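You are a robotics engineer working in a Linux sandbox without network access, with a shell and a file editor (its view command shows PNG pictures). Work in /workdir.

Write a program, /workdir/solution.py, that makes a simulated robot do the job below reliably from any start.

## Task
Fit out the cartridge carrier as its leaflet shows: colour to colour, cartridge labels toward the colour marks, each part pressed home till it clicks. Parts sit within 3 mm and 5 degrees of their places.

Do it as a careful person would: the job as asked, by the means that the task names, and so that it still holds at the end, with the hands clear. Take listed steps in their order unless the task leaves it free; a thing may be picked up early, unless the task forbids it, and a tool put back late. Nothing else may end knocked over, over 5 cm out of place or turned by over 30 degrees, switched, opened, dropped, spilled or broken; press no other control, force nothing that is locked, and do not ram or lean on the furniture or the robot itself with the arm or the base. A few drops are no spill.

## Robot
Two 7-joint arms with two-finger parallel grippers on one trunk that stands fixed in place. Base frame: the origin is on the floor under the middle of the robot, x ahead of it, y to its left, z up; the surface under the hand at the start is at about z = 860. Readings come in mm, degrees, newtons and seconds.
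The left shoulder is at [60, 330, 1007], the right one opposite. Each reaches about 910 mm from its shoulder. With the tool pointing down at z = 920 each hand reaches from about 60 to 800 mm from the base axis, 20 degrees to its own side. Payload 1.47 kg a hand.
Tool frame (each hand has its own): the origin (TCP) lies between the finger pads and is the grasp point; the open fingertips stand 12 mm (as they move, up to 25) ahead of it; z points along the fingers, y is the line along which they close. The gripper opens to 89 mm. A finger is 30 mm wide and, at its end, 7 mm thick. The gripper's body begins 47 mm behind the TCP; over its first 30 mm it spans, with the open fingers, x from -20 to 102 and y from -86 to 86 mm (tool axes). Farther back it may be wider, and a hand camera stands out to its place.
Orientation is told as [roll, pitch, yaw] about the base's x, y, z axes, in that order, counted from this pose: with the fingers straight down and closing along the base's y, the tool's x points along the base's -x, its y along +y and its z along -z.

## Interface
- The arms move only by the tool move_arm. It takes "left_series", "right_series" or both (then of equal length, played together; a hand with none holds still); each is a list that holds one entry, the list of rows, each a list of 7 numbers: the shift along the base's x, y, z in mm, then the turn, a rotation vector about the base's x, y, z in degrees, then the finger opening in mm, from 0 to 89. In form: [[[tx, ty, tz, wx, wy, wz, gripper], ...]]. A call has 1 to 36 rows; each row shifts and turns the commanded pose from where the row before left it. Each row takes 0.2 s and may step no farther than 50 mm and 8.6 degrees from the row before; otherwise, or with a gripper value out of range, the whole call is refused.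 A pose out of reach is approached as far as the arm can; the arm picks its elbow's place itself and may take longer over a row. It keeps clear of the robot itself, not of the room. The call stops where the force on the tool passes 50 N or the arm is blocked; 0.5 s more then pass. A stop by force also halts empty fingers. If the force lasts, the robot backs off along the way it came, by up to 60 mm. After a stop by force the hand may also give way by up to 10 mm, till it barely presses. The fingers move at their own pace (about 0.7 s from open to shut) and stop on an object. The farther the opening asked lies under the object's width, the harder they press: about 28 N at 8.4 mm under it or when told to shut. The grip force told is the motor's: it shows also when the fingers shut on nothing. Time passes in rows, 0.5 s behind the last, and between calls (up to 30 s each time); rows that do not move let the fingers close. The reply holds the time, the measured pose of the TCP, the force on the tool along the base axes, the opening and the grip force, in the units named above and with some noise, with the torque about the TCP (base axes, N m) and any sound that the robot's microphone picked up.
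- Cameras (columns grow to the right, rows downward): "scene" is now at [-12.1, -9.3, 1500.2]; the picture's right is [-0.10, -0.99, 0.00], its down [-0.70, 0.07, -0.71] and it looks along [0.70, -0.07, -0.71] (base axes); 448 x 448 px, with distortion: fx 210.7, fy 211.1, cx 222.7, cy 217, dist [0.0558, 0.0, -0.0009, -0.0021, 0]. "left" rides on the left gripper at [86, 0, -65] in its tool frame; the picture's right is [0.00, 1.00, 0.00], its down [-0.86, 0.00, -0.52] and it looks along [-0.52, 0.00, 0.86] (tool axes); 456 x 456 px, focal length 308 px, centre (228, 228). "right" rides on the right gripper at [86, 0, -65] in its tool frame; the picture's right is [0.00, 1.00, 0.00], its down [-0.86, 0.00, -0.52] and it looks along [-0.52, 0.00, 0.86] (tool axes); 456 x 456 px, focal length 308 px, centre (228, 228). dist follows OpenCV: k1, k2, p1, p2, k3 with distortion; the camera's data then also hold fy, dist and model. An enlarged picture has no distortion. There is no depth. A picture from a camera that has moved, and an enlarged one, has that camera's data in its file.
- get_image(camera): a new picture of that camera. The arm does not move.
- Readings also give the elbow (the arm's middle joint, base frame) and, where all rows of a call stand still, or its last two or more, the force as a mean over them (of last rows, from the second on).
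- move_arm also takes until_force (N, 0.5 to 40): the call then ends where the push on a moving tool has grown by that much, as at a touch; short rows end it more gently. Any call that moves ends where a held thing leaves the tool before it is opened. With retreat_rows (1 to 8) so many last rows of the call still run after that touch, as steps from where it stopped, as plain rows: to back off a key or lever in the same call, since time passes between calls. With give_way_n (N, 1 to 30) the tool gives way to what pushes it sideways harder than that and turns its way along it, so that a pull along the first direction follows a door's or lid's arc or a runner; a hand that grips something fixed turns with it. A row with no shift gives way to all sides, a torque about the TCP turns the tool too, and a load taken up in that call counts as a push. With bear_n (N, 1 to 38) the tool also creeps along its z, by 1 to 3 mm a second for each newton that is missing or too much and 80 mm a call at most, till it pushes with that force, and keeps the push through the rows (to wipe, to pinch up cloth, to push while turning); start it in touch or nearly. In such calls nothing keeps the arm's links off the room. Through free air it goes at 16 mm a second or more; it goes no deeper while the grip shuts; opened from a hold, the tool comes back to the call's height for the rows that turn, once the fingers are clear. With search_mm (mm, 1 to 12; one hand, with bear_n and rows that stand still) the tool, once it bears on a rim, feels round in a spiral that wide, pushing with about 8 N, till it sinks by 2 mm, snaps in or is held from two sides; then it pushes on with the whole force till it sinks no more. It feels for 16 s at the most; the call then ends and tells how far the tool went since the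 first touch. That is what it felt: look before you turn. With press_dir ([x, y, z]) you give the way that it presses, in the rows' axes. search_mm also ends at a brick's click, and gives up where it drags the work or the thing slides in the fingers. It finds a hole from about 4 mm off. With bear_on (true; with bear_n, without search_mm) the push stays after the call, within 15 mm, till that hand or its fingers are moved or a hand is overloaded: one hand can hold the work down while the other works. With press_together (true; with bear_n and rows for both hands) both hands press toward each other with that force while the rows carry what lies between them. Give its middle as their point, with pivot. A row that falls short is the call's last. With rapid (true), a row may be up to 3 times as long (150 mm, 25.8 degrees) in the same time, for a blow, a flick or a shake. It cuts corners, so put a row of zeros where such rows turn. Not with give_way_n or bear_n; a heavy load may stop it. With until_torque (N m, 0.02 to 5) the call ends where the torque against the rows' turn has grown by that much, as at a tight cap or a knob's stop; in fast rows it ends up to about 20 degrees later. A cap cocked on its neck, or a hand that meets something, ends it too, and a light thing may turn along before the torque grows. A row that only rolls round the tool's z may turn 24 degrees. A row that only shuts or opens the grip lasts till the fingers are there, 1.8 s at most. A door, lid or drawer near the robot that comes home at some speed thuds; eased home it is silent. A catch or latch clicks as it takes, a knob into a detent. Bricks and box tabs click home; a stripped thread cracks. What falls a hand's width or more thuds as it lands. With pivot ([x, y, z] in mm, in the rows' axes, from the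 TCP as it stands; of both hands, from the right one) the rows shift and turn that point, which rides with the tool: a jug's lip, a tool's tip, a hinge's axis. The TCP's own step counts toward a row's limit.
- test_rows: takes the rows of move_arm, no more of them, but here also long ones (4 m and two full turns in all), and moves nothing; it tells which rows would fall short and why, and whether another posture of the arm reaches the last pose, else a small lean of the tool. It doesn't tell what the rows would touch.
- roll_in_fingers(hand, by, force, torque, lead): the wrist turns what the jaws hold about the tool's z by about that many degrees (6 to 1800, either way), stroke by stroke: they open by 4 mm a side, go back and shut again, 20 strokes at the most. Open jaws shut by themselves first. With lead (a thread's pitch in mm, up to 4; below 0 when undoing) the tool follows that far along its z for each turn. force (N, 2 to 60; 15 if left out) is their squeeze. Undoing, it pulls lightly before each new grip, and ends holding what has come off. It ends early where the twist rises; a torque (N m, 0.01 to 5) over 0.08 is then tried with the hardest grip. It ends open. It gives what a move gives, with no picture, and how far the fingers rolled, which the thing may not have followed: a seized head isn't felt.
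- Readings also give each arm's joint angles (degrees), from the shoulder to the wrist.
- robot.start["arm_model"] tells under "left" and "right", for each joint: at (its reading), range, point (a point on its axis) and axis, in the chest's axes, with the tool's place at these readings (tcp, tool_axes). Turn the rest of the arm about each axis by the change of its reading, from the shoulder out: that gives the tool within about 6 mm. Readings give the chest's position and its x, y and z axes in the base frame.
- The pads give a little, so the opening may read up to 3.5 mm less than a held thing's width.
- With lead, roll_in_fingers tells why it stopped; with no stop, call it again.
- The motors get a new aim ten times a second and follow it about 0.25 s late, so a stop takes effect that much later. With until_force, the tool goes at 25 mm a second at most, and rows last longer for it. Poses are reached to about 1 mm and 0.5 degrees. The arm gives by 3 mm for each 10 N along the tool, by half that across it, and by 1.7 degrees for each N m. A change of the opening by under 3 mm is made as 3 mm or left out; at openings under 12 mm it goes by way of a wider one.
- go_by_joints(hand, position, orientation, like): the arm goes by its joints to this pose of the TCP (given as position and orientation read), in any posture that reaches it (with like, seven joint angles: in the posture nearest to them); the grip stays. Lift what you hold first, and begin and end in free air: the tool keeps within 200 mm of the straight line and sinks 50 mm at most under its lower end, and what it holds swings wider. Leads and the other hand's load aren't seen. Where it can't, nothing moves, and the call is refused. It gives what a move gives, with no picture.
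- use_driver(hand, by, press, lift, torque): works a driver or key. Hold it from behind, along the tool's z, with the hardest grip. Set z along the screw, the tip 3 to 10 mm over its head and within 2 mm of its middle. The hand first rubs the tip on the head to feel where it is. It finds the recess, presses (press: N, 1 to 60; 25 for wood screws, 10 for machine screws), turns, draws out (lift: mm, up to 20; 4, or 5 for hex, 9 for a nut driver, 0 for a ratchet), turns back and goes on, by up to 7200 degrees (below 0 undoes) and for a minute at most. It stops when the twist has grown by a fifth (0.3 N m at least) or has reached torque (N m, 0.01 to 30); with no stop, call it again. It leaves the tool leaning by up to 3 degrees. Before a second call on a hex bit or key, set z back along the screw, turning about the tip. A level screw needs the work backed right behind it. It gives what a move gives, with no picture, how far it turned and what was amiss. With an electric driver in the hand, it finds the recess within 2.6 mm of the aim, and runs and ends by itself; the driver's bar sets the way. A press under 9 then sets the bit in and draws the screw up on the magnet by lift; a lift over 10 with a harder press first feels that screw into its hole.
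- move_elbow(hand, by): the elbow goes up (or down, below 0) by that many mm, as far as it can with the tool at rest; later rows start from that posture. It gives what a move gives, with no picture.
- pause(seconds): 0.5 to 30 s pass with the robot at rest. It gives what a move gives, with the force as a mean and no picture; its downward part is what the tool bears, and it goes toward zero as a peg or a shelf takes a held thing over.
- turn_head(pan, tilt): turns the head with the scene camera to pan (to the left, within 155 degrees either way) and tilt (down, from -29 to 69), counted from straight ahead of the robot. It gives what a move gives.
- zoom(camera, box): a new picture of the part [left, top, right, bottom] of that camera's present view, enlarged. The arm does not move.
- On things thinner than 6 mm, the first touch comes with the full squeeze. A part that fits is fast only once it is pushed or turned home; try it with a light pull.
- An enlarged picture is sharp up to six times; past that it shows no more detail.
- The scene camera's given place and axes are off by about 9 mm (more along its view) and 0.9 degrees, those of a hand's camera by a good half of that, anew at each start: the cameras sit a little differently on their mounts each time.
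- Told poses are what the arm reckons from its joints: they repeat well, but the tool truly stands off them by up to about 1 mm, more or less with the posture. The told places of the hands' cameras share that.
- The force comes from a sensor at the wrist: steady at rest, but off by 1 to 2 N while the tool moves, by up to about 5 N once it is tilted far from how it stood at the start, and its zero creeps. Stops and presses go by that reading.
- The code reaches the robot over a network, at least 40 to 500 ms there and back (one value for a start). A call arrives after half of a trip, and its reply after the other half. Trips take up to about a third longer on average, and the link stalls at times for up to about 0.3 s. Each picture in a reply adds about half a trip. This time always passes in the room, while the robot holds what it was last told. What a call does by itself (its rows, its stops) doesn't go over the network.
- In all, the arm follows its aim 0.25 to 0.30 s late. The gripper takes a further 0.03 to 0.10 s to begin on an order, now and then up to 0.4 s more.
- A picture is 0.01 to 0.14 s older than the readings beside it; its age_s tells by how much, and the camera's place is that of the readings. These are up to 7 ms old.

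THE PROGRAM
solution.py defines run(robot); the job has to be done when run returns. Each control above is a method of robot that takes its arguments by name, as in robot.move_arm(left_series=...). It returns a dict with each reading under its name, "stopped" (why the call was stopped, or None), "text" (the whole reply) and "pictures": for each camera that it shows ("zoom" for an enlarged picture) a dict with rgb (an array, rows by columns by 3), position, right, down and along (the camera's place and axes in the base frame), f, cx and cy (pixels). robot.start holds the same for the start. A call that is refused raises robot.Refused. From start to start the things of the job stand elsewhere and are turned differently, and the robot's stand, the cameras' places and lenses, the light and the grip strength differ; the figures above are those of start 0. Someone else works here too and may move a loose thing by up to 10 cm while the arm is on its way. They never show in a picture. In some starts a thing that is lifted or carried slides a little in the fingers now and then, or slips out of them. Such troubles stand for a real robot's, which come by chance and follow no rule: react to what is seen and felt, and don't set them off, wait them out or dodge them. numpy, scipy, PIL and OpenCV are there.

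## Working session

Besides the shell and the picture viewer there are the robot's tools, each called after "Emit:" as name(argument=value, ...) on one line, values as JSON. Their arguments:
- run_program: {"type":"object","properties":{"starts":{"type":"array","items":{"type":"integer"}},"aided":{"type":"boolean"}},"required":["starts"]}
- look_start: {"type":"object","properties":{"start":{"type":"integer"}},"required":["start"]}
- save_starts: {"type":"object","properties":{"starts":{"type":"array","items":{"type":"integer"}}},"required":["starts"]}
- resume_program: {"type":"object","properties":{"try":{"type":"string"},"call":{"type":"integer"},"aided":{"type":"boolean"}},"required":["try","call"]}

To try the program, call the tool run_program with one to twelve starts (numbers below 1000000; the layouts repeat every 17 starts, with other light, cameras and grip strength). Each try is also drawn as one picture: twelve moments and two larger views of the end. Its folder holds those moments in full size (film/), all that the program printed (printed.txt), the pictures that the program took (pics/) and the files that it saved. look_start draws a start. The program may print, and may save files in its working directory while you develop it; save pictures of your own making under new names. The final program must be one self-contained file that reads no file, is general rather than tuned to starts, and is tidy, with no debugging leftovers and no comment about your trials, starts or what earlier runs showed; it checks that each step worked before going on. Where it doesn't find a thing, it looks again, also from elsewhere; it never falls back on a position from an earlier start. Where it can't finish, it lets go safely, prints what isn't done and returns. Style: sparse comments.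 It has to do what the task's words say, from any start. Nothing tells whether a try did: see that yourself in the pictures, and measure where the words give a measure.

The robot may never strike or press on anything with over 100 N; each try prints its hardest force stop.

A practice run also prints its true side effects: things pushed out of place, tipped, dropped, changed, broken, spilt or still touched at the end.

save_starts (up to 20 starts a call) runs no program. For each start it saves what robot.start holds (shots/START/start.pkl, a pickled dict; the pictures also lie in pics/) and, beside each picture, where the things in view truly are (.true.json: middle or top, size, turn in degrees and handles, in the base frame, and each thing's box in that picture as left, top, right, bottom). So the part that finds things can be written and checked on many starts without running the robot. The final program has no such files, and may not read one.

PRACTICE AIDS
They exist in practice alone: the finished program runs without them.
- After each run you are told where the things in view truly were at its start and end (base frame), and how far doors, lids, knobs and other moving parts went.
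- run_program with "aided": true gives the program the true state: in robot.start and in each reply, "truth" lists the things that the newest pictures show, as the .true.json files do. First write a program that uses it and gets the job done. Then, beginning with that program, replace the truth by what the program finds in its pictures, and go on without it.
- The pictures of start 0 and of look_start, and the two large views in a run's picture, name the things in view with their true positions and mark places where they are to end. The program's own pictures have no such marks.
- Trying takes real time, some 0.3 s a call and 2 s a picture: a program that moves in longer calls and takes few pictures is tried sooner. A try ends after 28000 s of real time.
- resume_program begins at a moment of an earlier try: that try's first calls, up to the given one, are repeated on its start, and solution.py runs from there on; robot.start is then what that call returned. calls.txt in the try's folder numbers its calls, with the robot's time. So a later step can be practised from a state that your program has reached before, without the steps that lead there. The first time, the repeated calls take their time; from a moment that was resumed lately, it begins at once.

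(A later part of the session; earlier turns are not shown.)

```bash
cd /workdir; cat src/10_geom.py src/20_models.py
```

```text
import copy
from functools import cached_property, lru_cache

import cv2
import numpy as np
from scipy.optimize import least_squares
from scipy.spatial import KDTree
from scipy.spatial.transform import Rotation

X, Y, Z = np.eye(3)
DOWN = np.diag([-1.0, 1.0, -1.0])
CORNERS = np.array(list(np.ndindex(2, 2, 2)), bool)


# ---------------------------------------------------------------- geometry

def frame(R=None, p=(0, 0, 0)):
    T = np.eye(4)
    if R is not None:
        T[:3, :3] = R
    T[:3, 3] = p
    return T


def inverse(T):
    return frame(T[:3, :3].T, -T[:3, :3].T @ T[:3, 3])


def apply(T, P):
    return np.asarray(P, float) @ T[:3, :3].T + T[:3, 3]


def turn(axis, degrees=1.0):
    return Rotation.from_rotvec(np.asarray(axis, float) * degrees, degrees=True).as_matrix()


def turn_between(Ra, Rb):
    return Rotation.from_matrix(Rb[:3, :3] @ Ra[:3, :3].T).as_rotvec(degrees=True)


def shifted(T, d):
    return frame(T[:3, :3], T[:3, 3] + d)


def nudged(T, x):
    """T shifted by x[:3] mm and turned by x[3:] degrees about its own origin, in base axes."""
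    return frame(turn(x[3:6]) @ T[:3, :3], T[:3, 3] + x[:3])


def gap(A, B):
    return np.r_[B[:3, 3] - A[:3, 3], turn_between(A, B)]


def norm(v):
    return np.linalg.norm(v, axis=-1)


def unit(v):
    return v / np.maximum(norm(v), 1e-9)[..., None]


def first(pair):
    return pair[0]


def tool_axes(yaw=0.0, pitch=0.0, roll=0.0):
    return Rotation.from_euler('xyz', [roll, pitch, yaw], degrees=True).as_matrix() @ DOWN


class Shape:
    """Boxes (x0, x1, y0, y1, z0, z1), upright cones (x, y, z0, z1, r0, r1) and painted rectangles."""

    def __init__(self, boxes=(), cones=(), paint=(), bevel=0.0, step=1.5, pale=False):
        b = np.array(boxes, float).reshape(-1, 3, 2)
        self.lo, self.hi = b.min(2), b.max(2)
        self.cones = np.array(cones, float).reshape(-1, 6)
        self.paint, self.bevel, self.step, self.pale = paint, bevel, step, pale
        ring = np.array([[np.cos(t), np.sin(t), 0] for t in np.arange(12) * np.pi / 6])
        self.hulls = [np.where(CORNERS, hi, lo) for lo, hi in zip(self.lo, self.hi)]
        self.hulls += [np.r_[[x, y, z0] + r0 * ring, [x, y, z1] + r1 * ring] for x, y, z0, z1, r0, r1 in self.cones]
        self.corners = np.vstack(self.hulls)

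    @cached_property
    def skin(self):
        """Points all over the surface."""
        P, step = self.hulls[len(self.lo):], 3 * max(self.step, 1.2)
        for lo, hi in zip(self.lo, self.hi):
            axes = [np.linspace(a, b, int((b - a) / step) + 2) for a, b in zip(lo, hi)]
            grid = np.stack(np.meshgrid(*axes), -1).reshape(-1, 3)
            P.append(grid[((grid == lo) | (grid == hi)).any(1)])
        P = np.vstack(P)
        return P[self.depth(P) > -0.1]

    def depth(self, P):
        """Distance from the surface, below zero inside."""
        q = np.maximum(self.lo - P[:, None], P[:, None] - self.hi)
        d = [norm(np.maximum(q, 0)) + np.minimum(q.max(2), 0)]
        for x, y, z0, z1, r0, r1 in self.cones:
            r = np.interp(P[:, 2], [z0, z1], [r0, r1])
            q = np.c_[norm(P[:, :2] - [x, y]) - r, np.maximum(z0 - P[:, 2], P[:, 2] - z1)]
            d.append((norm(np.maximum(q, 0)) + np.minimum(q.max(1), 0))[:, None])
        return np.hstack(d).min(1)

    def hides(self, eye, P, grow=-0.05):
        """Which of the points P this shape hides from the eye."""
        D = P - eye
        D[np.abs(D) < 1e-9] = 1e-9
        a, b = (self.lo - grow - eye) / D[:, None], (self.hi + grow - eye) / D[:, None]
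        enter, leave = np.minimum(a, b).max(2), np.maximum(a, b).min(2)
        hit = ((enter < leave) & (enter < 1) & (leave > 0)).any(1)
        for x, y, z0, z1, r0, r1 in self.cones:
            o = eye[:2] - [x, y]
            qa, qb = (D[:, :2] ** 2).sum(1), D[:, :2] @ o
            disc = qb ** 2 - qa * (o @ o - (min(r0, r1) + grow) ** 2)
            root = np.sqrt(np.maximum(disc, 0))
            a, b = (z0 - grow - eye[2]) / D[:, 2], (z1 + grow - eye[2]) / D[:, 2]
            enter = np.maximum((-qb - root) / qa, np.minimum(a, b))
            leave = np.minimum((-qb + root) / qa, np.maximum(a, b))
            hit |= (disc > 0) & (enter < leave) & (enter < 1) & (leave > 0)
        return hit

    @cached_property
    def edges(self):
        """Rows of point, direction, the two faces' normals and bevel."""
        rows = []

        def line(a, b, n1, n2, bevel):
            n = max(1, int((norm(b - a) - 1) / self.step))
            for s in (np.arange(n) + 1) / (n + 1):
                rows.append(np.r_[a + s * (b - a), unit(b - a), n1, n2, bevel])

        for lo, hi in zip(self.lo, self.hi):
            for i, j, m in ((0, 1, 2), (1, 2, 0), (2, 0, 1)):
                for sj, sm in ((-1, -1), (-1, 1), (1, -1), (1, 1)):
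                    a = lo.copy()
                    a[j], a[m] = (lo, hi)[sj > 0][j], (lo, hi)[sm > 0][m]
                    n1, n2 = sj * np.eye(3)[j], sm * np.eye(3)[m]
                    line(a, a + (hi - lo) * np.eye(3)[i], n1, n2, self.bevel)
        for x, y, z0, z1, r0, r1 in self.cones:
            for z, r, cap in ((z0, r0, -Z), (z1, r1, Z)):
                for t in np.linspace(0, 2 * np.pi, max(12, int(6.3 * r / self.step)), endpoint=False):
                    out = np.array([np.cos(t), np.sin(t), 0])
                    side = unit(out + Z * (r0 - r1) / (z1 - z0))
                    rows.append(np.r_[[x, y, z] + r * out, np.cross(Z, out), side, cap, 0])
        E = np.array(rows)
        free = [self.depth(E[:, :3] + 0.2 * E[:, i:i + 3] - 0.1 * E[:, j:j + 3]) > 0
                for i, j in ((6, 9), (9, 6))]
        rows = list(E[free[0] & free[1]])
        for corners, n in self.paint:
            corners = np.array(corners, float)
            for a, b in zip(corners, np.roll(corners, 1, 0)):
                line(a, b, n, n, 0)
        return np.array(rows)

    def outline(self, eye):
        """The edge points seen from the eye: point, direction, outward normal, on the silhouette, of a lit top."""
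        E = self.edges
        P, D, n1, n2 = E[:, :3], E[:, 3:6], E[:, 6:9], E[:, 9:12]
        v = unit(eye - P)
        f1, f2 = (n1 * v).sum(1), (n2 * v).sum(1)
        rim = (f1 > 0) != (f2 > 0)
        out = unit(np.cross(D, v))
        out *= np.sign((out * (n1 + n2)).sum(1))[:, None]
        P = P + E[:, 12:13] * (np.where(rim[:, None], out, unit(n1 + n2)) - n1 - n2)
        keep = (np.maximum(f1, f2) > 0.02) & (rim | (np.minimum(f1, f2) > 0.08))
        lit = self.pale & (np.maximum(n1[:, 2], n2[:, 2]) > 0.9)
        out = np.where(rim[:, None], out, (n1 + n2) * [1, 1, 0])
        rows = [np.c_[P, D, out, rim, lit][keep]]
        probe = [(E[:, :3] + 0.05 * (n1 + n2))[keep]]
        for x, y, z0, z1, r0, r1 in self.cones:
            o = eye[:2] - [x, y]
            reach = (r0 + (r1 - r0) * (eye[2] - z0) / (z1 - z0)) / max(norm(o), 1e-6)
            if abs(reach) > 0.97 or z1 - z0 < 2:
                continue
            s = np.linspace(0, 1, int((z1 - z0) / self.step) + 2)[1:-1, None]
            for side in (-1, 1):
                t = np.arctan2(o[1], o[0]) + side * np.arccos(reach)
                n = np.array([np.cos(t), np.sin(t), 0])
                a, b = [x, y, z0] + r0 * n, [x, y, z1] + r1 * n
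                rows.append(np.c_[a + s * (b - a), np.tile(np.r_[unit(b - a), n, 1, 0], (len(s), 1))])
                probe.append(a + s * (b - a) + 0.05 * n)
        return np.vstack(rows)[~self.hides(eye, np.vstack(probe))]


# ---------------------------------------------------------------- the hand, the carrier and the parts

def tip(opening):
    """How far the fingertips stand ahead of the TCP."""
    return np.sqrt(55.0 ** 2 - (opening / 2 - 9) ** 2) - 29.9


def fingers(opening):
    t, y = tip(opening), opening / 2
    parts = [(15, 0, 7, 39, 0), (8, 7, 13.5, 52, 9), (8, 3, 20, 56, 38), (15, 5, 24, 90, 42), (8, 5, 60, 90, 52)]
    return Shape([(-w, w, s * (y + a), s * (y + b), t - z0, t - z1) for s in (-1, 1) for w, a, b, z0, z1 in parts])


def finger_lines(opening):
    """The fingers' outline as the hand's camera sees it, in the form of Shape.outline."""
    lines = [((15.86, 6.85, -6), (15.86, 6.85, -15), -Y), ((15.65, 2.5, -2.72), (15.65, 6.5, -2.72), -X - Z),
             ((10, 0, -1.82), (-10, 0, -1.82), Y), ((-14.32, 0, -7), (-14.32, 0, -33), Y),
             ((6.2, 8.5, -10.22), (6.2, 12, -10.22), -X - Z), ((8.02, 13.78, -19), (8.02, 13.78, -36), -Y)]
    return np.array([np.r_[(p + [0, opening / 2, tip(opening)]) * m, unit(np.subtract(b, a)) * m, n * m, 1, 1]
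                     for m in np.array([[1, 1, 1], [1, -1, 1]]) for a, b, n in lines for p in np.linspace(a, b, 12)])


@lru_cache(100)
def hand(opening):
    """The room that the gripper, its camera and the wrist take up."""
    t, y = tip(opening), opening / 2
    steps = (8.5, 0, 3), (11.5, 3, 7), (14.5, 7, 16), (18.5, 16, 26), (24, 26, 40), (36, 40, 110)
    return Shape([(-15, 15, s * y, s * (y + thick), t - a, t - b) for s in (-1, 1) for thick, a, b in steps]
                 + [(-25, 25, -50, 50, -47, -70), (-38, 38, -50, 50, -70, -110), (-56, -30, -18, 18, -79, -116),
                    (25, 104, -22, 22, -47, -100), (-46, 46, -46, 46, -110, -250)])


def walls(x, y, dx, dy, z0, z1, t=3):
    return [(x - dx - t, x - dx, y - dy - t, y + dy + t, z0, z1), (x + dx, x + dx + t, y - dy - t, y + dy + t, z0, z1),
            (x - dx, x + dx, y - dy - t, y - dy, z0, z1), (x - dx, x + dx, y + dy, y + dy + t, z0, z1)]


# Carrier axes: from the middle of its underside, x away from the colour marks, y toward the black slot.
SLOTS = {'black': 57, 'grey': 32, 'blue': 11, 'pink': -10, 'yellow': -31}
FLOOR, LEDGE, WALL, POST = 3, 20, 39, 64.5
CARRIER = Shape(
    [(-37, 37, -95, 95, 0, FLOOR)] + walls(-5, 15, 25.5, 55.5, FLOOR, WALL)
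    + walls(-5, 15, 14.4, 22.4, FLOOR, 9) + walls(-5, -77, 8.4, 10.4, FLOOR, 12)
    + [(x, x + 6, -40.5, 70.5, FLOOR, LEDGE) for x in (-30.5, 14.5)]
    + [(x, x + 6, y - 1, y + 1, LEDGE, 37.5) for x in (-30.5, 14.5) for y in (-20.5, 0.5, 21.5, 42.5)]
    + [(-23, -11, y - 6, y + 6, FLOOR, POST) for y in (-52, 82)],
    [(-17, y, *c) for y in (-52, 82) for c in ((POST, 73, 3, 3), (73, 74, 3, 2))], bevel=0.4, step=2.0, pale=True)

NEST = Shape([(a * 38, a * 43, b * 81, b * 101, 0, 9) for a in (-1, 1) for b in (-1, 1)]
             + [(x, x + 20, b * 96, b * 101, 0, 9) for x in (-43, -10, 23) for b in (-1, 1)]
             + [(38, 43, -10, 10, 0, 9), (26, 36, -58, 92, FLOOR, 15)])
BOARD, BOARD_SIZE, TABLE_TOP = np.array([-25, 15]), np.array([125, 310]), -6
RIM = Shape(walls(*BOARD, *BOARD_SIZE - 4, 0, 3.5, 4))
SHELF = Shape([(200, 400, -700, 700, 62, 400)])
SHELF_EDGE = np.linspace([200, -700, 62], [200, 700, 62], 200)

# Parts have the carrier's axes when seated, and their origin in the middle of their underside.
NIPPLE = 13.0
HALF_TURNS = [np.eye(3)] + [turn(a, 180) for a in (X, Y, Z)]


class Part:
    """rests: the ways its body can lie; flips: turns that leave its body's outline as it is."""

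    def __init__(self, kind, colour, shape, seat, rests, flips=HALF_TURNS[:1], face=None):
        self.kind, self.colour, self.shape = kind, colour, shape
        self.name = f'{colour} {kind}'
        self.seat, self.rests, self.flips = frame(None, seat), rests, flips
        self.face = face or shape
        self.size = np.ptp(shape.corners, axis=0)
        self.middle = Z * (22 if kind == 'cartridge' else self.size[2] / 2)
        self.small = self.size.max() < 30
        self.T, self.seated = None, False

    def centre(self, T=None):
        return apply(self.T if T is None else T, self.middle)


def cartridge(colour):
    t = 13 if colour == 'black' else 9
    body = [(-25, 25, -t, t, 0, 44)]
    shape = Shape(body, [(NIPPLE, 0, 44, 51, 3.5, 3.5), (NIPPLE, 0, 51, 52, 3.5, 2.7)], bevel=0.4)
    return Part('cartridge', colour, shape, (-5, SLOTS[colour], LEDGE), [turn(X, 90), np.eye(3), turn(Y, 90)],
                HALF_TURNS, Shape(body))


def connector(colour):
    steps = (0, 13, 6.5, 6.5), (13, 14, 6.5, 5.7), (14, 18, 2.1, 2.1), (18, 25, 2.9, 1.8)
    return Part('connector', colour, Shape(cones=[(0, 0, *s) for s in steps], step=0.8),
                (NIPPLE - 5, SLOTS[colour], LEDGE + 44), [turn(X, 94), turn(X, 63), np.eye(3)])


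def circle(y, z, r):
    return [(r * np.cos(t), y + r * np.sin(t), z) for t in np.arange(16) * np.pi / 8]


def kit():
    """The parts in the leaflet's order."""
    label = [([(-12.2, -20.3, 16), (12.2, -20.3, 16), (12.2, 20.3, 16), (-12.2, 20.3, 16)], Z)]
    head = Shape([(-14, 14, -22, 22, 0, 16)], paint=label + [(circle(7.5 * i, 16, 2.3), Z) for i in range(-2, 3)], bevel=0.6)
    seams = [([(s * 8, -10, 16), (s * 8, 10, 16)], s * X) for s in (-1, 1)]
    sensor = Shape([(-8, 8, -10, 10, 0, 16), (-8, -2, -10, 10, 16, 24), (2, 8, -10, 10, 16, 24)],
                   paint=seams, bevel=0.4, step=1.0)
    holes = [(circle(y, z, 3.5), Z * np.sign(z - 6)) for y in (-67, 67) for z in (0, 12)]
    bar = Shape([(-7, 7, -76, 76, 0, 12)], paint=holes, bevel=0.4, step=2.5)
    return ([Part('head', 'amber', head, (-5, 15, FLOOR), [np.eye(3)], face=Shape([(-12.2, 12.2, -20.3, 20.3, 15, 16)])),
             Part('sensor', 'orange', sensor, (-5, -77, FLOOR), [turn(Y, 90), np.eye(3), turn(X, 90)], HALF_TURNS[:2],
                  Shape([(-8, 8, -10, 10, 0, 24)]))]
            + [cartridge(c) for c in SLOTS] + [connector(c) for c in SLOTS]
            + [Part('bar', 'white', bar, (-17, 15, POST), [np.eye(3)], [np.eye(3), turn(Y, 90)])])
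```

```bash
cd /workdir; cat src/30_fit.py src/40_find.py
```

```text
# ---------------------------------------------------------------- pictures and edge fitting

CAMERA = frame(np.column_stack([Y, [-0.8563, 0, -0.5165], [-0.5165, 0, 0.8563]]), [86, 0, -65])


class View:
    def __init__(self, picture, hand, mount, opening):
        axes = np.column_stack([picture['right'], picture['down'], picture['along']])
        self.told = frame(Rotation.from_matrix(axes).as_matrix(), picture['position'])
        self.T = self.told @ mount
        self.tool = self.told @ inverse(CAMERA)
        self.hand, self.opening = hand, opening
        self.f, self.c = picture['f'], np.array([picture['cx'], picture['cy']]) - 0.5
        self.rgb = np.asarray(picture['rgb'])
        self.img = cv2.GaussianBlur(self.rgb.astype(np.float32), (0, 0), 0.8)
        self.colours = None

    def project(self, P):
        d = (P - self.T[:3, 3]) @ self.T[:3, :3]
        return self.c + self.f * d[..., :2] / np.maximum(d[..., 2:], 1.0)

    def on_plane(self, uv, z):
        d = np.concatenate([(uv - self.c) / self.f, np.ones_like(uv[..., :1])], -1) @ self.T[:3, :3].T
        return self.T[:3, 3] + d * (z - self.T[2, 3]) / np.minimum(d[..., 2:], -1e-3)

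    def scale(self, p):
        return self.f / max((p - self.T[:3, 3]) @ self.T[:3, 2], 1.0)

    def within(self, uv, edge=3):
        return ((uv > edge) & (uv < np.array(self.rgb.shape[1::-1]) - 1 - edge)).all(-1)

    def clear(self, P, others=()):
        """Which points are in the picture and hidden neither by the fingers nor by the others."""
        ok = self.within(self.project(P))
        for shape, T, grow in [(fingers(self.opening), self.tool, 1.0)] + [(s, T, 0.3) for s, T in others]:
            back = inverse(T)
            ok[ok] = ~shape.hides(apply(back, self.T[:3, 3]), apply(back, P[ok]), grow)
        return ok

    def outline(self, shape, T, others=()):
        O = shape.outline(apply(inverse(T), self.T[:3, 3]))
        return O[self.clear(apply(T, O[:, :3]), others)]

    def normals(self, O, T):
        """Pixels of the outline points and the picture's normals there, outward at a silhouette."""
        uv = self.project(apply(T, O[:, :3]))
        t = unit(self.project(apply(T, O[:, :3] + 0.1 * O[:, 3:6])) - uv)
        n = np.c_[-t[:, 1], t[:, 0]]
        out = self.project(apply(T, O[:, :3] + 0.1 * O[:, 6:9])) - uv
        return uv, n * np.where((n * out).sum(1) < 0, -1, 1)[:, None]


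def sample(img, uv):
    flat = uv.reshape(len(uv), -1, 2).astype(np.float32)
    out = cv2.remap(img, flat, None, cv2.INTER_LINEAR, borderMode=cv2.BORDER_REPLICATE)
    return out.reshape(uv.shape[:-1] + img.shape[2:])


def find_edges(view, uv, n, reach, lit):
    """Offsets along n to the picture's edge near each pixel, and how far each is trusted."""
    s = np.arange(-int(reach) - 3, int(reach) + 4)
    line = uv[:, None] + s[:, None] * n[:, None]
    along = n[:, None, ::-1] * [1, -1]
    v = sum(sample(view.img, line + k * along) for k in (-1.5, 0, 1.5)) / 3
    g = v[:, 2:] - v[:, :-2]
    g = norm(g) / 2 * ((g.sum(2) < 0) | (lit[:, None] == 0))
    a, b, c = g[:, :-2], g[:, 1:-1], g[:, 2:]
    s = s[2:-2]
    merit = np.sqrt(b) * np.exp(-(s / (reach + 0.5)) ** 2) * ((b >= a) & (b >= c))
    i = np.arange(len(uv)), merit.argmax(1)
    fine = 0.5 * (a[i] - c[i]) / np.minimum(a[i] - 2 * b[i] + c[i], -1e-6)
    return s[i[1]] + np.clip(fine, -0.5, 0.5), np.clip((b[i] - 1.0) / 4, 0, 1) * (merit[i] > 0)


def edge_rows(view, O, T, reach):
    """Linear equations for nudged(T, x) from the edges found within reach mm, in mm."""
    uv, n = view.normals(O, T)
    k = view.scale(T[:3, 3])
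    off, w = find_edges(view, uv, n, max(reach * k, 1.5), O[:, 10])
    P = apply(T, O[:, :3])
    J = np.column_stack([((view.project(P + 0.1 * a) - uv) * n).sum(1) for a in np.eye(3)]) * 10 / k
    J = np.c_[J, np.radians(np.cross(P - T[:3, 3], J))]
    r = off / k
    return J, r, w / (1 + (r / max(0.4 * reach, 0.6 / k)) ** 2) ** 2


def fit(shape, T, views, sigma, others=(), reaches=(2, 2, 1.2, 0.8, 0.5, 0.5), prior=None, axes=np.eye(3)):
    """Pose that lays the shape's edges on the pictures', and the share of them that is matched.

    sigma: how far the pose may lie from the prior, along and about the given axes."""
    prior = T if prior is None else prior
    W = np.kron(np.eye(2), axes[:3, :3].T) / np.array(sigma, float)[:, None]
    matched = 0.0
    for i, reach in enumerate(reaches):
        if i % 2 == 0:
            seen = [(v, O) for v in views for O in [v.outline(shape, T, others)] if len(O) > 8]
        if not seen:
            return T, 0.0
        J, r, w = map(np.concatenate, zip(*[edge_rows(v, O, T, reach) for v, O in seen]))
        matched = w.mean()
        w = w * 40 * len(seen) / len(w) / 0.1 ** 2
        H = J.T @ (J * w[:, None]) + W.T @ W
        T = nudged(T, np.linalg.solve(H, J.T @ (w * r) - W.T @ W @ gap(prior, T)))
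    return T, matched


def register(shape, T, view, reach, others=()):
    """Fit of a large shape that may be off by reach mm: first slid, scaled and rolled across the picture."""
    O = view.outline(shape, T, others)
    if len(O) < 40:
        return T, 0.0
    O = O[::len(O) // 200 + 1]
    k, eye = view.scale(T[:3, 3]), view.T[:3, 3]
    pitch = max(1.0, reach * k / 12)
    img = cv2.GaussianBlur(np.log(view.img.mean(2) + 12), (0, 0), 0.5 * pitch)
    s = np.arange(-12, 13) * pitch
    d = np.stack(np.meshgrid(s, s), -1).reshape(-1, 1, 2)
    ray, tries = unit(T[:3, 3] - eye), []
    for far in np.linspace(-reach, reach, 5):
        for roll in np.linspace(-reach, reach, 3) / 12:
            U = nudged(T, np.r_[far * ray, roll * ray])
            uv, n = view.normals(O, U)
            step = sample(img, uv + d - 0.8 * pitch * n) - sample(img, uv + d + 0.8 * pitch * n)
            score = np.clip(np.where(O[:, 10] > 0, step, np.abs(step)), -0.15, 0.3).mean(1)
            tries.append((score.max(), shifted(U, view.T[:3, :2] @ d[score.argmax(), 0] / k)))
    tries.sort(key=lambda t: -t[0])
    return max((fit(shape, U, [view], [8, 8, 8, 1, 1, 1], others, (2.5, 2.5, 1.5, 1.5, 1, 0.7, 0.6, 0.6))
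                for _, U in tries[:3]), key=lambda t: t[1])


def sight_held(shape, held, view):
    """A part's pose in the jaws, whose pads let it slide and turn, and the share of its edges that is matched."""
    tool, pivot = view.tool, (tip(view.opening) - 5) * Z
    k = view.scale(apply(tool, pivot))
    img = cv2.GaussianBlur(np.log(view.img + 10), (0, 0), 0.35 * k)
    usual = len(view.outline(shape, tool @ held))
    slides = np.array([(x, 0, z) for x in np.arange(-10, 10.1, 0.8) for z in np.arange(-10, 10.1, 0.8)])
    doubt, slides, tries = norm(slides) / 100, slides @ tool[:3, :3].T, []
    for angle in range(-30, 31, 3):
        T = tool @ frame(turn(Y, angle), pivot - turn(Y, angle) @ pivot) @ held
        O = view.outline(shape, T)
        if len(O) > 0.7 * usual:
            O = O[::len(O) // 150 + 1]
            n = 0.5 * k * view.normals(O, T)[1]
            uv = view.project(apply(T, O[:, :3]) + slides[:, None])
            edge = np.minimum(norm(sample(img, uv + n) - sample(img, uv - n)) / 0.3, 1)
            score = edge.mean(1) - doubt - abs(angle) / 300
            tries.append((score.max(), shifted(T, slides[score.argmax()])))
    fits = []
    for T in [tool @ held] + [T for _, T in sorted(tries, key=first, reverse=True)[:4]]:
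        T, share = fit(shape, T, [view], [1, 0.3, 1, 0.3, 3, 0.3], (), (1.2, 1.2, 0.8, 0.8, 0.5, 0.4), axes=tool)
        share *= min(len(view.outline(shape, T)) / max(usual, 1), 1)
        off = gap(held, inverse(tool) @ T)
        fits.append((share - norm(off[:3]) / 100 - norm(off[3:]) / 300, T))
    share, T = max(fits, key=first)
    # One picture tells distance poorly, so only a clear change of it counts.
    middle = shape.corners.mean(0)
    ray = unit(apply(T, middle) - view.T[:3, 3])
    farther = (apply(T, middle) - apply(tool @ held, middle)) @ ray
    return share, inverse(tool) @ shifted(T, -np.clip(farther, -1, 2.5) * ray)


def sight_fingers(view):
    """The share of the fingers' outline that is matched, and the middle of their tips in the camera's own axes."""
    O, tries = finger_lines(view.opening), []
    for far in range(-15, 16, 5):
        for aside in np.array([(0, 0), (4, 0), (-4, 0), (0, 4), (0, -4)]):
            T = view.T @ frame(None, [*aside, far]) @ inverse(CAMERA)
            for reach in (3, 3, 2, 1.5, 1, 0.7, 0.5, 0.5):
                J, r, w = edge_rows(view, O, T, reach)
                J = J[:, :3]
                T = shifted(T, np.linalg.solve(J.T @ (J * w[:, None]) + 0.02 * np.eye(3), J.T @ (w * r)))
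            tries.append((w.mean(), apply(inverse(view.T) @ T, 12 * Z)))
    return max(tries, key=first)


def calibrate(sightings, carrier, tips=()):
    """The hand cameras' true mounts and the carrier's pose.

    sightings: (view, the carrier as fitted in it); tips: (hand, the fingertips as its camera sees them)."""
    hands = sorted({view.hand for view, _ in sightings})

    def mounts(x):
        return {name: nudged(np.eye(4), x[6 + 6 * i:12 + 6 * i]) for i, name in enumerate(hands)}

    def misfit(x):
        T, M = nudged(carrier, x), mounts(x)
        r = [gap(T, v.told @ M[v.hand] @ inverse(v.T) @ seen) / np.repeat([0.5, 0.2], 3) for v, seen in sightings]
        r += [(apply(CAMERA @ M[name], p) - 12 * Z) / [0.3, 0.3, 0.5] for name, p in tips]
        return np.r_[np.concatenate(r), T[2, :2] / 0.001, x[6:] / np.tile(np.repeat([3.5, 0.4], 3), len(hands))]

    x = least_squares(misfit, np.zeros(6 + 6 * len(hands)), loss='soft_l1').x
    return mounts(x), nudged(carrier, x)


# ---------------------------------------------------------------- finding the parts

MAT_TINT, TABLE_TINT = np.float32([-0.267, -0.163]), np.float32([0.07, -0.13])
HUES = {'pink': (332, 26, 0.35), 'blue': (210, 22, 0.35), 'yellow': (60, 17, 0.42), 'amber': (40, 10, 0.42),
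        'orange': (14, 14, 0.45)}


def off_board(P):
    """How far points, in the carrier's axes, lie outside the board."""
    return (np.abs(P[..., :2] - BOARD) - BOARD_SIZE).max(-1)


def apart(tints, tint):
    return np.hypot(tints[..., 0] - tint[0], tints[..., 1] - tint[1])


def blot(mask, view, shape, T, value=0):
    for hull in shape.hulls:
        P = apply(T, hull)
        if ((P - view.T[:3, 3]) @ view.T[:3, 2]).min() > 5:
            cv2.fillConvexPoly(mask, cv2.convexHull(np.int32(view.project(P) * 4)), value, shift=2)
    return mask


class Colours:
    """A picture with its colour cast and shading taken out, by way of the mat and the table."""

    def __init__(self, view, carrier):
        self.view = view
        size = view.rgb.shape[:2]
        uv = np.stack(np.meshgrid(np.arange(0, size[1], 2), np.arange(0, size[0], 2)), -1) + 0.5
        spots = [apply(inverse(carrier), view.on_plane(uv, carrier[2, 3] + z)) for z in (TABLE_TOP, 3.5)]
        low, high = (cv2.resize(np.float32(off_board(P)), size[::-1]) for P in spots)
        mat, table = np.maximum(low, high) < -5, np.minimum(low, high) > 1.5
        self.rim = ~(mat | table)
        self.open = cv2.resize(np.uint8(spots[0][..., 0] < 235), size[::-1])
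        for shape, T in ((fingers(view.opening), view.tool), (CARRIER, carrier), (NEST, carrier)):
            blot(self.open, view, shape, T)
        log = np.log(view.img + 8)
        tint = log[..., ::2] - log[..., 1:2]
        off = tint - np.where(mat[..., None], MAT_TINT, TABLE_TINT)
        cast = np.zeros(2, np.float32)
        for limit in (0.3, 0.15, 0.08):
            ground = (self.open > 0) & ~self.rim & (apart(off, cast) < limit) & (view.img[..., 1] > 20)
            if ground.sum() > 300:
                cast = np.median(off[ground][::7], 0)
        tint -= cast
        spread = 20 * view.scale(view.on_plane(np.array(size[::-1]) / 2, carrier[2, 3])) / 8
        lit = np.dstack([view.img[..., 1] / np.where(mat, 1, 1.33), np.ones(size)]) * (ground[..., None] + 1e-4)
        lit = cv2.GaussianBlur(cv2.resize(lit, None, fx=1 / 8, fy=1 / 8, interpolation=cv2.INTER_AREA), (0, 0), spread)
        self.tone = np.float32(view.img[..., 1] / cv2.resize(lit[..., 0] / lit[..., 1] + 1, size[::-1]))
        self.hsv = cv2.cvtColor(np.float32(view.img / np.exp([cast[0], 0, cast[1]])), cv2.COLOR_RGB2HSV)
        plain = apart(tint, (0, 0))
        like_ground = np.minimum(apart(tint, MAT_TINT), apart(tint, TABLE_TINT) + 0.1 * (high < -20))
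        self.neutral = np.minimum((like_ground - plain) / 0.09, (0.22 - plain) / 0.06)
        self.neutral[view.img.min(2) > 235] = 1
        self.cloth = (tint[..., 0] < -0.25) & (np.abs(tint[..., 1] + 0.08) < 0.22) & (np.minimum(low, high) > 8)
        self.maps = {}

    def like(self, colour):
        """From 1 where the picture has this colour to -1 where it has not."""
        if colour not in self.maps:
            h, s, v = np.moveaxis(self.hsv, 2, 0)
            dark = np.minimum((0.55 - self.tone) / 0.15, (0.3 * v + 8 - s * v) / 4)
            if colour in HUES:
                hue, width, least = HUES[colour]
                least = least * np.clip(1.5 - 0.45 * self.tone, 0.55, 1)
                m = np.minimum((width - np.abs((h - hue + 180) % 360 - 180)) / 3, (s - least) / 0.08)
                m = np.minimum(m, (v - 12) / 10)
            else:
                m = np.maximum(self.neutral, np.minimum(dark, 0.7 if colour == 'black' else 0))
            if colour == 'white':
                bright = np.minimum((self.tone - 1.5) / 0.25, np.maximum(self.neutral + 0.7, self.tone - 1.9))
                m = np.maximum(bright, np.minimum(np.maximum(m, 1.6 - 2 * self.tone), 0.15))
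            self.maps[colour] = np.float32(np.clip(m, -1, 1))
        return self.maps[colour]

    def known(self, colour, others):
        """Where the picture can tell whether there is a loose thing of this colour."""
        mask = self.open * (~self.rim if colour in ('black', 'grey') else True)
        for shape, T in others:
            blot(mask, self.view, shape, T)
        return cv2.erode(mask, np.ones((3, 3), np.uint8)).astype(np.float32)


def stencil(hulls, half, ring):
    """Weights that sum a colour inside an outline and in a ring round it."""
    fine = np.zeros((6 * half + 3,) * 2, np.uint8)
    for uv in hulls:
        cv2.fillConvexPoly(fine, cv2.convexHull(np.int32(((uv + half) * 3 + 1) * 4)), 255, shift=2)
    inside = cv2.resize(fine, (2 * half + 1,) * 2, interpolation=cv2.INTER_AREA).astype(np.float32)
    around = cv2.dilate(inside, cv2.getStructuringElement(cv2.MORPH_ELLIPSE, (2 * ring + 1,) * 2)) - inside
    return inside / max(inside.sum(), 1), around / max(around.sum(), 1)


class Finder:
    """Seeks one part in a few pictures, among the other things that are known to be there."""

    def __init__(self, part, views, others):
        self.part, self.views, self.others = part, views, others
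        self.known = [v.colours.known(part.colour, others) for v in views]
        self.like = [v.colours.like(part.colour) * k for v, k in zip(views, self.known)]

    def glimpses(self, level):
        """Places and radii of the patches of colour that may be the part, the likeliest first."""
        a, b, c = np.sort(self.part.size)
        usual, found = b * c * (0.75 if self.part.kind == 'connector' else 1.1), []
        for v, like in zip(self.views, self.like):
            mask = cv2.morphologyEx(np.uint8(like > 0.25), cv2.MORPH_OPEN, np.ones((3, 3), np.uint8))
            _, _, stats, centres = cv2.connectedComponentsWithStats(mask)
            for (_, _, w, h, area), uv in zip(stats[1:], centres[1:]):
                p = v.on_plane(uv, level + a / 2)
                k = v.scale(p)
                if 0.12 < area / k ** 2 / usual < 9 and k > 0.4:
                    found.append((abs(np.log(area / k ** 2 / usual)), p, np.clip(max(w, h) / k / 2, 0.5 * c, 70)))
        places = []
        for _, p, radius in sorted(found, key=lambda t: t[0]):
            if all(norm(p - q) > 0.7 * r for q, r in places):
                places.append((p, radius))
        return places[:8]

    def match(self, near, radius, levels):
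        """Resting poses whose outlines best cover the part's colour within radius of near."""
        part = self.part
        res = 0.8 if part.small else 1.6
        reach, half = int(radius / res), int((0.62 * norm(part.size) + 5) / res)
        steps = np.arange(-reach - half, reach + half + 1) * res
        grid = np.stack(np.meshgrid(steps, steps, [0]), -1)[:, :, 0]
        pitch = 3 if part.kind == 'bar' else 15 if part.small else 10
        found = []
        for level, rest in [(z, R) for z in levels for R in part.rests]:
            origin = np.r_[near[:2], level - ((part.shape.corners - part.middle) @ rest[2]).min()]
            patches, weight = [], 0.25
            for v, known, like in zip(self.views, self.known, self.like):
                uv = v.project(origin + grid)
                k, m = (sample(img, uv) * v.within(uv) for img in (known, like))
                patches.append((v.T[:3, 3] - origin, m, np.maximum(m, 0)))
                weight = weight + np.abs(cv2.blur(k, (half, half))[half:-half, half:-half]) ** 0.5
            for yaw in range(0, 180 if part.kind != 'connector' else 360 if rest[2, 2] < 0.9 else 1, pitch):
                R = turn(Z, yaw) @ rest
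                solids = [(h - part.middle) @ R.T for h in part.face.hulls]
                total = 0
                for eye, m, positive in patches:
                    flat = [(eye[:2] + (P - eye)[:, :2] * eye[2] / (eye[2] - P[:, 2:])) / res for P in solids]
                    inside, around = stencil(flat, half, 3)
                    total = total + (cv2.matchTemplate(m, inside, cv2.TM_CCORR)
                                     - cv2.matchTemplate(positive, around, cv2.TM_CCORR))
                _, score, _, at = cv2.minMaxLoc(total / weight)
                found.append((score, frame(R, origin + np.r_[(np.array(at) - reach) * res, 0] - R @ part.middle)))
        return sorted(found, key=first, reverse=True)

    def cover(self, T):
        """How well the part's colour fills its outline at this pose and keeps within it."""
        part, total, weight, tones = self.part, 0.0, 0.25, []
        for v, known, like in zip(self.views, self.known, self.like):
            inside = blot(np.zeros(known.shape, np.uint8), v, part.face, T, 1)
            ring = 2 * int((2.4 if part.small else 4.8) * v.scale(T[:3, 3]) + 0.5) + 1
            around, inside = cv2.dilate(inside, np.ones((ring, ring), np.uint8)) > inside, inside > 0
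            if inside.any() and around.any():
                share, seen = v.within(v.project(apply(T, part.face.corners))).mean(), known[inside].mean()
                total += share * (like[inside].mean() - np.maximum(like[around], 0).mean())
                weight += share * seen ** 0.5
                if share * seen > 0.3:
                    tones.append(np.percentile(v.colours.tone[inside & (known > 0)], 65))
        # Black and grey differ in brightness, judged where they glare least.
        wrong = {'black': 1, 'grey': -1}.get(part.colour, 0) * np.log(min(tones, default=0.78) / 0.78)
        return total / weight - (np.clip(wrong + 0.15, 0, 0.6) if part.colour in ('black', 'grey') else 0)

    def detail(self, T):
        """Evidence from edges, nipple and holes, which tells a part from its flipped twin."""
        part, total = self.part, 0.0
        for v in self.views:
            O = v.outline(part.shape, T, self.others)
            if len(O):
                total += (edge_rows(v, O, T, 0.7)[2] - 0.3).sum() / len(part.shape.edges) * 2
            if part.kind == 'cartridge':
                P = apply(T, [[NIPPLE, 0, z] for z in (47, 49, 51)])
                P += 3.6 * unit(v.T[:3, 3] - P)
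                uv = v.project(P[v.clear(P, [(part.face, T), *self.others])])[:, None]
                if len(uv):
                    pale = np.minimum(sample(v.colours.like('grey'), uv), sample(v.colours.tone, uv) * 2 - 2)
                    total += 0.05 * (pale.clip(-1, 1) + sample(v.colours.like('white'), uv)).sum()
            if part.kind == 'bar':
                P = part.centre(T) + 6 * Z + np.outer([-67, 67], T[:3, 1])
                uv = v.project(P[v.clear(P, self.others)])[:, None]
                if len(uv):
                    total += 0.2 * (0.6 - sample(v.colours.like('white'), uv)).sum() * np.sign(abs(T[2, 2]) - 0.7)
        return total / len(self.views)

    def settle(self, T):
        part, paired = self.part, len(self.views) > 1
        sigma = [3, 3, 2, 4, 4, 6] if paired else [3, 3, 0.3, 1, 1, 6]
        T = fit(part.shape, T, self.views, sigma, self.others, (2.5, 2.5, 1.5, 1.5, 0.8, 0.8))[0]
        twins = [T @ frame(R, part.middle - R @ part.middle) for R in part.flips]
        detail, T = max(((self.detail(U), U) for U in twins), key=first)
        T = fit(part.shape, T, self.views, sigma, self.others, (1, 1, 0.6, 0.5))[0]
        return self.cover(T) + 0.5 * detail, T

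    def recognise(self, near, radius, levels):
        """The part's best pose near a place, with a score that is over 0.4 for a good match."""
        part, guesses = self.part, []
        for score, T in self.match(near, radius, levels):
            along = (T[:3, :3] * np.array([U[:3, :3] for _, U in guesses]).reshape(-1, 3, 3)).sum(1)
            alike = along[:, 2] > 0.85 if part.kind == 'connector' else np.abs(along).min(1) > 0.9
            alike = [a and norm(part.centre(T) - part.centre(U)) < 8 for a, (_, U) in zip(alike, guesses)]
            if score > 0.1 and len(guesses) < 4 and not any(alike) and (not guesses or score > guesses[0][0] - 0.2):
                guesses.append((score, T))
        return max((self.settle(T) for _, T in guesses), key=first, default=(-1.0, None))
```

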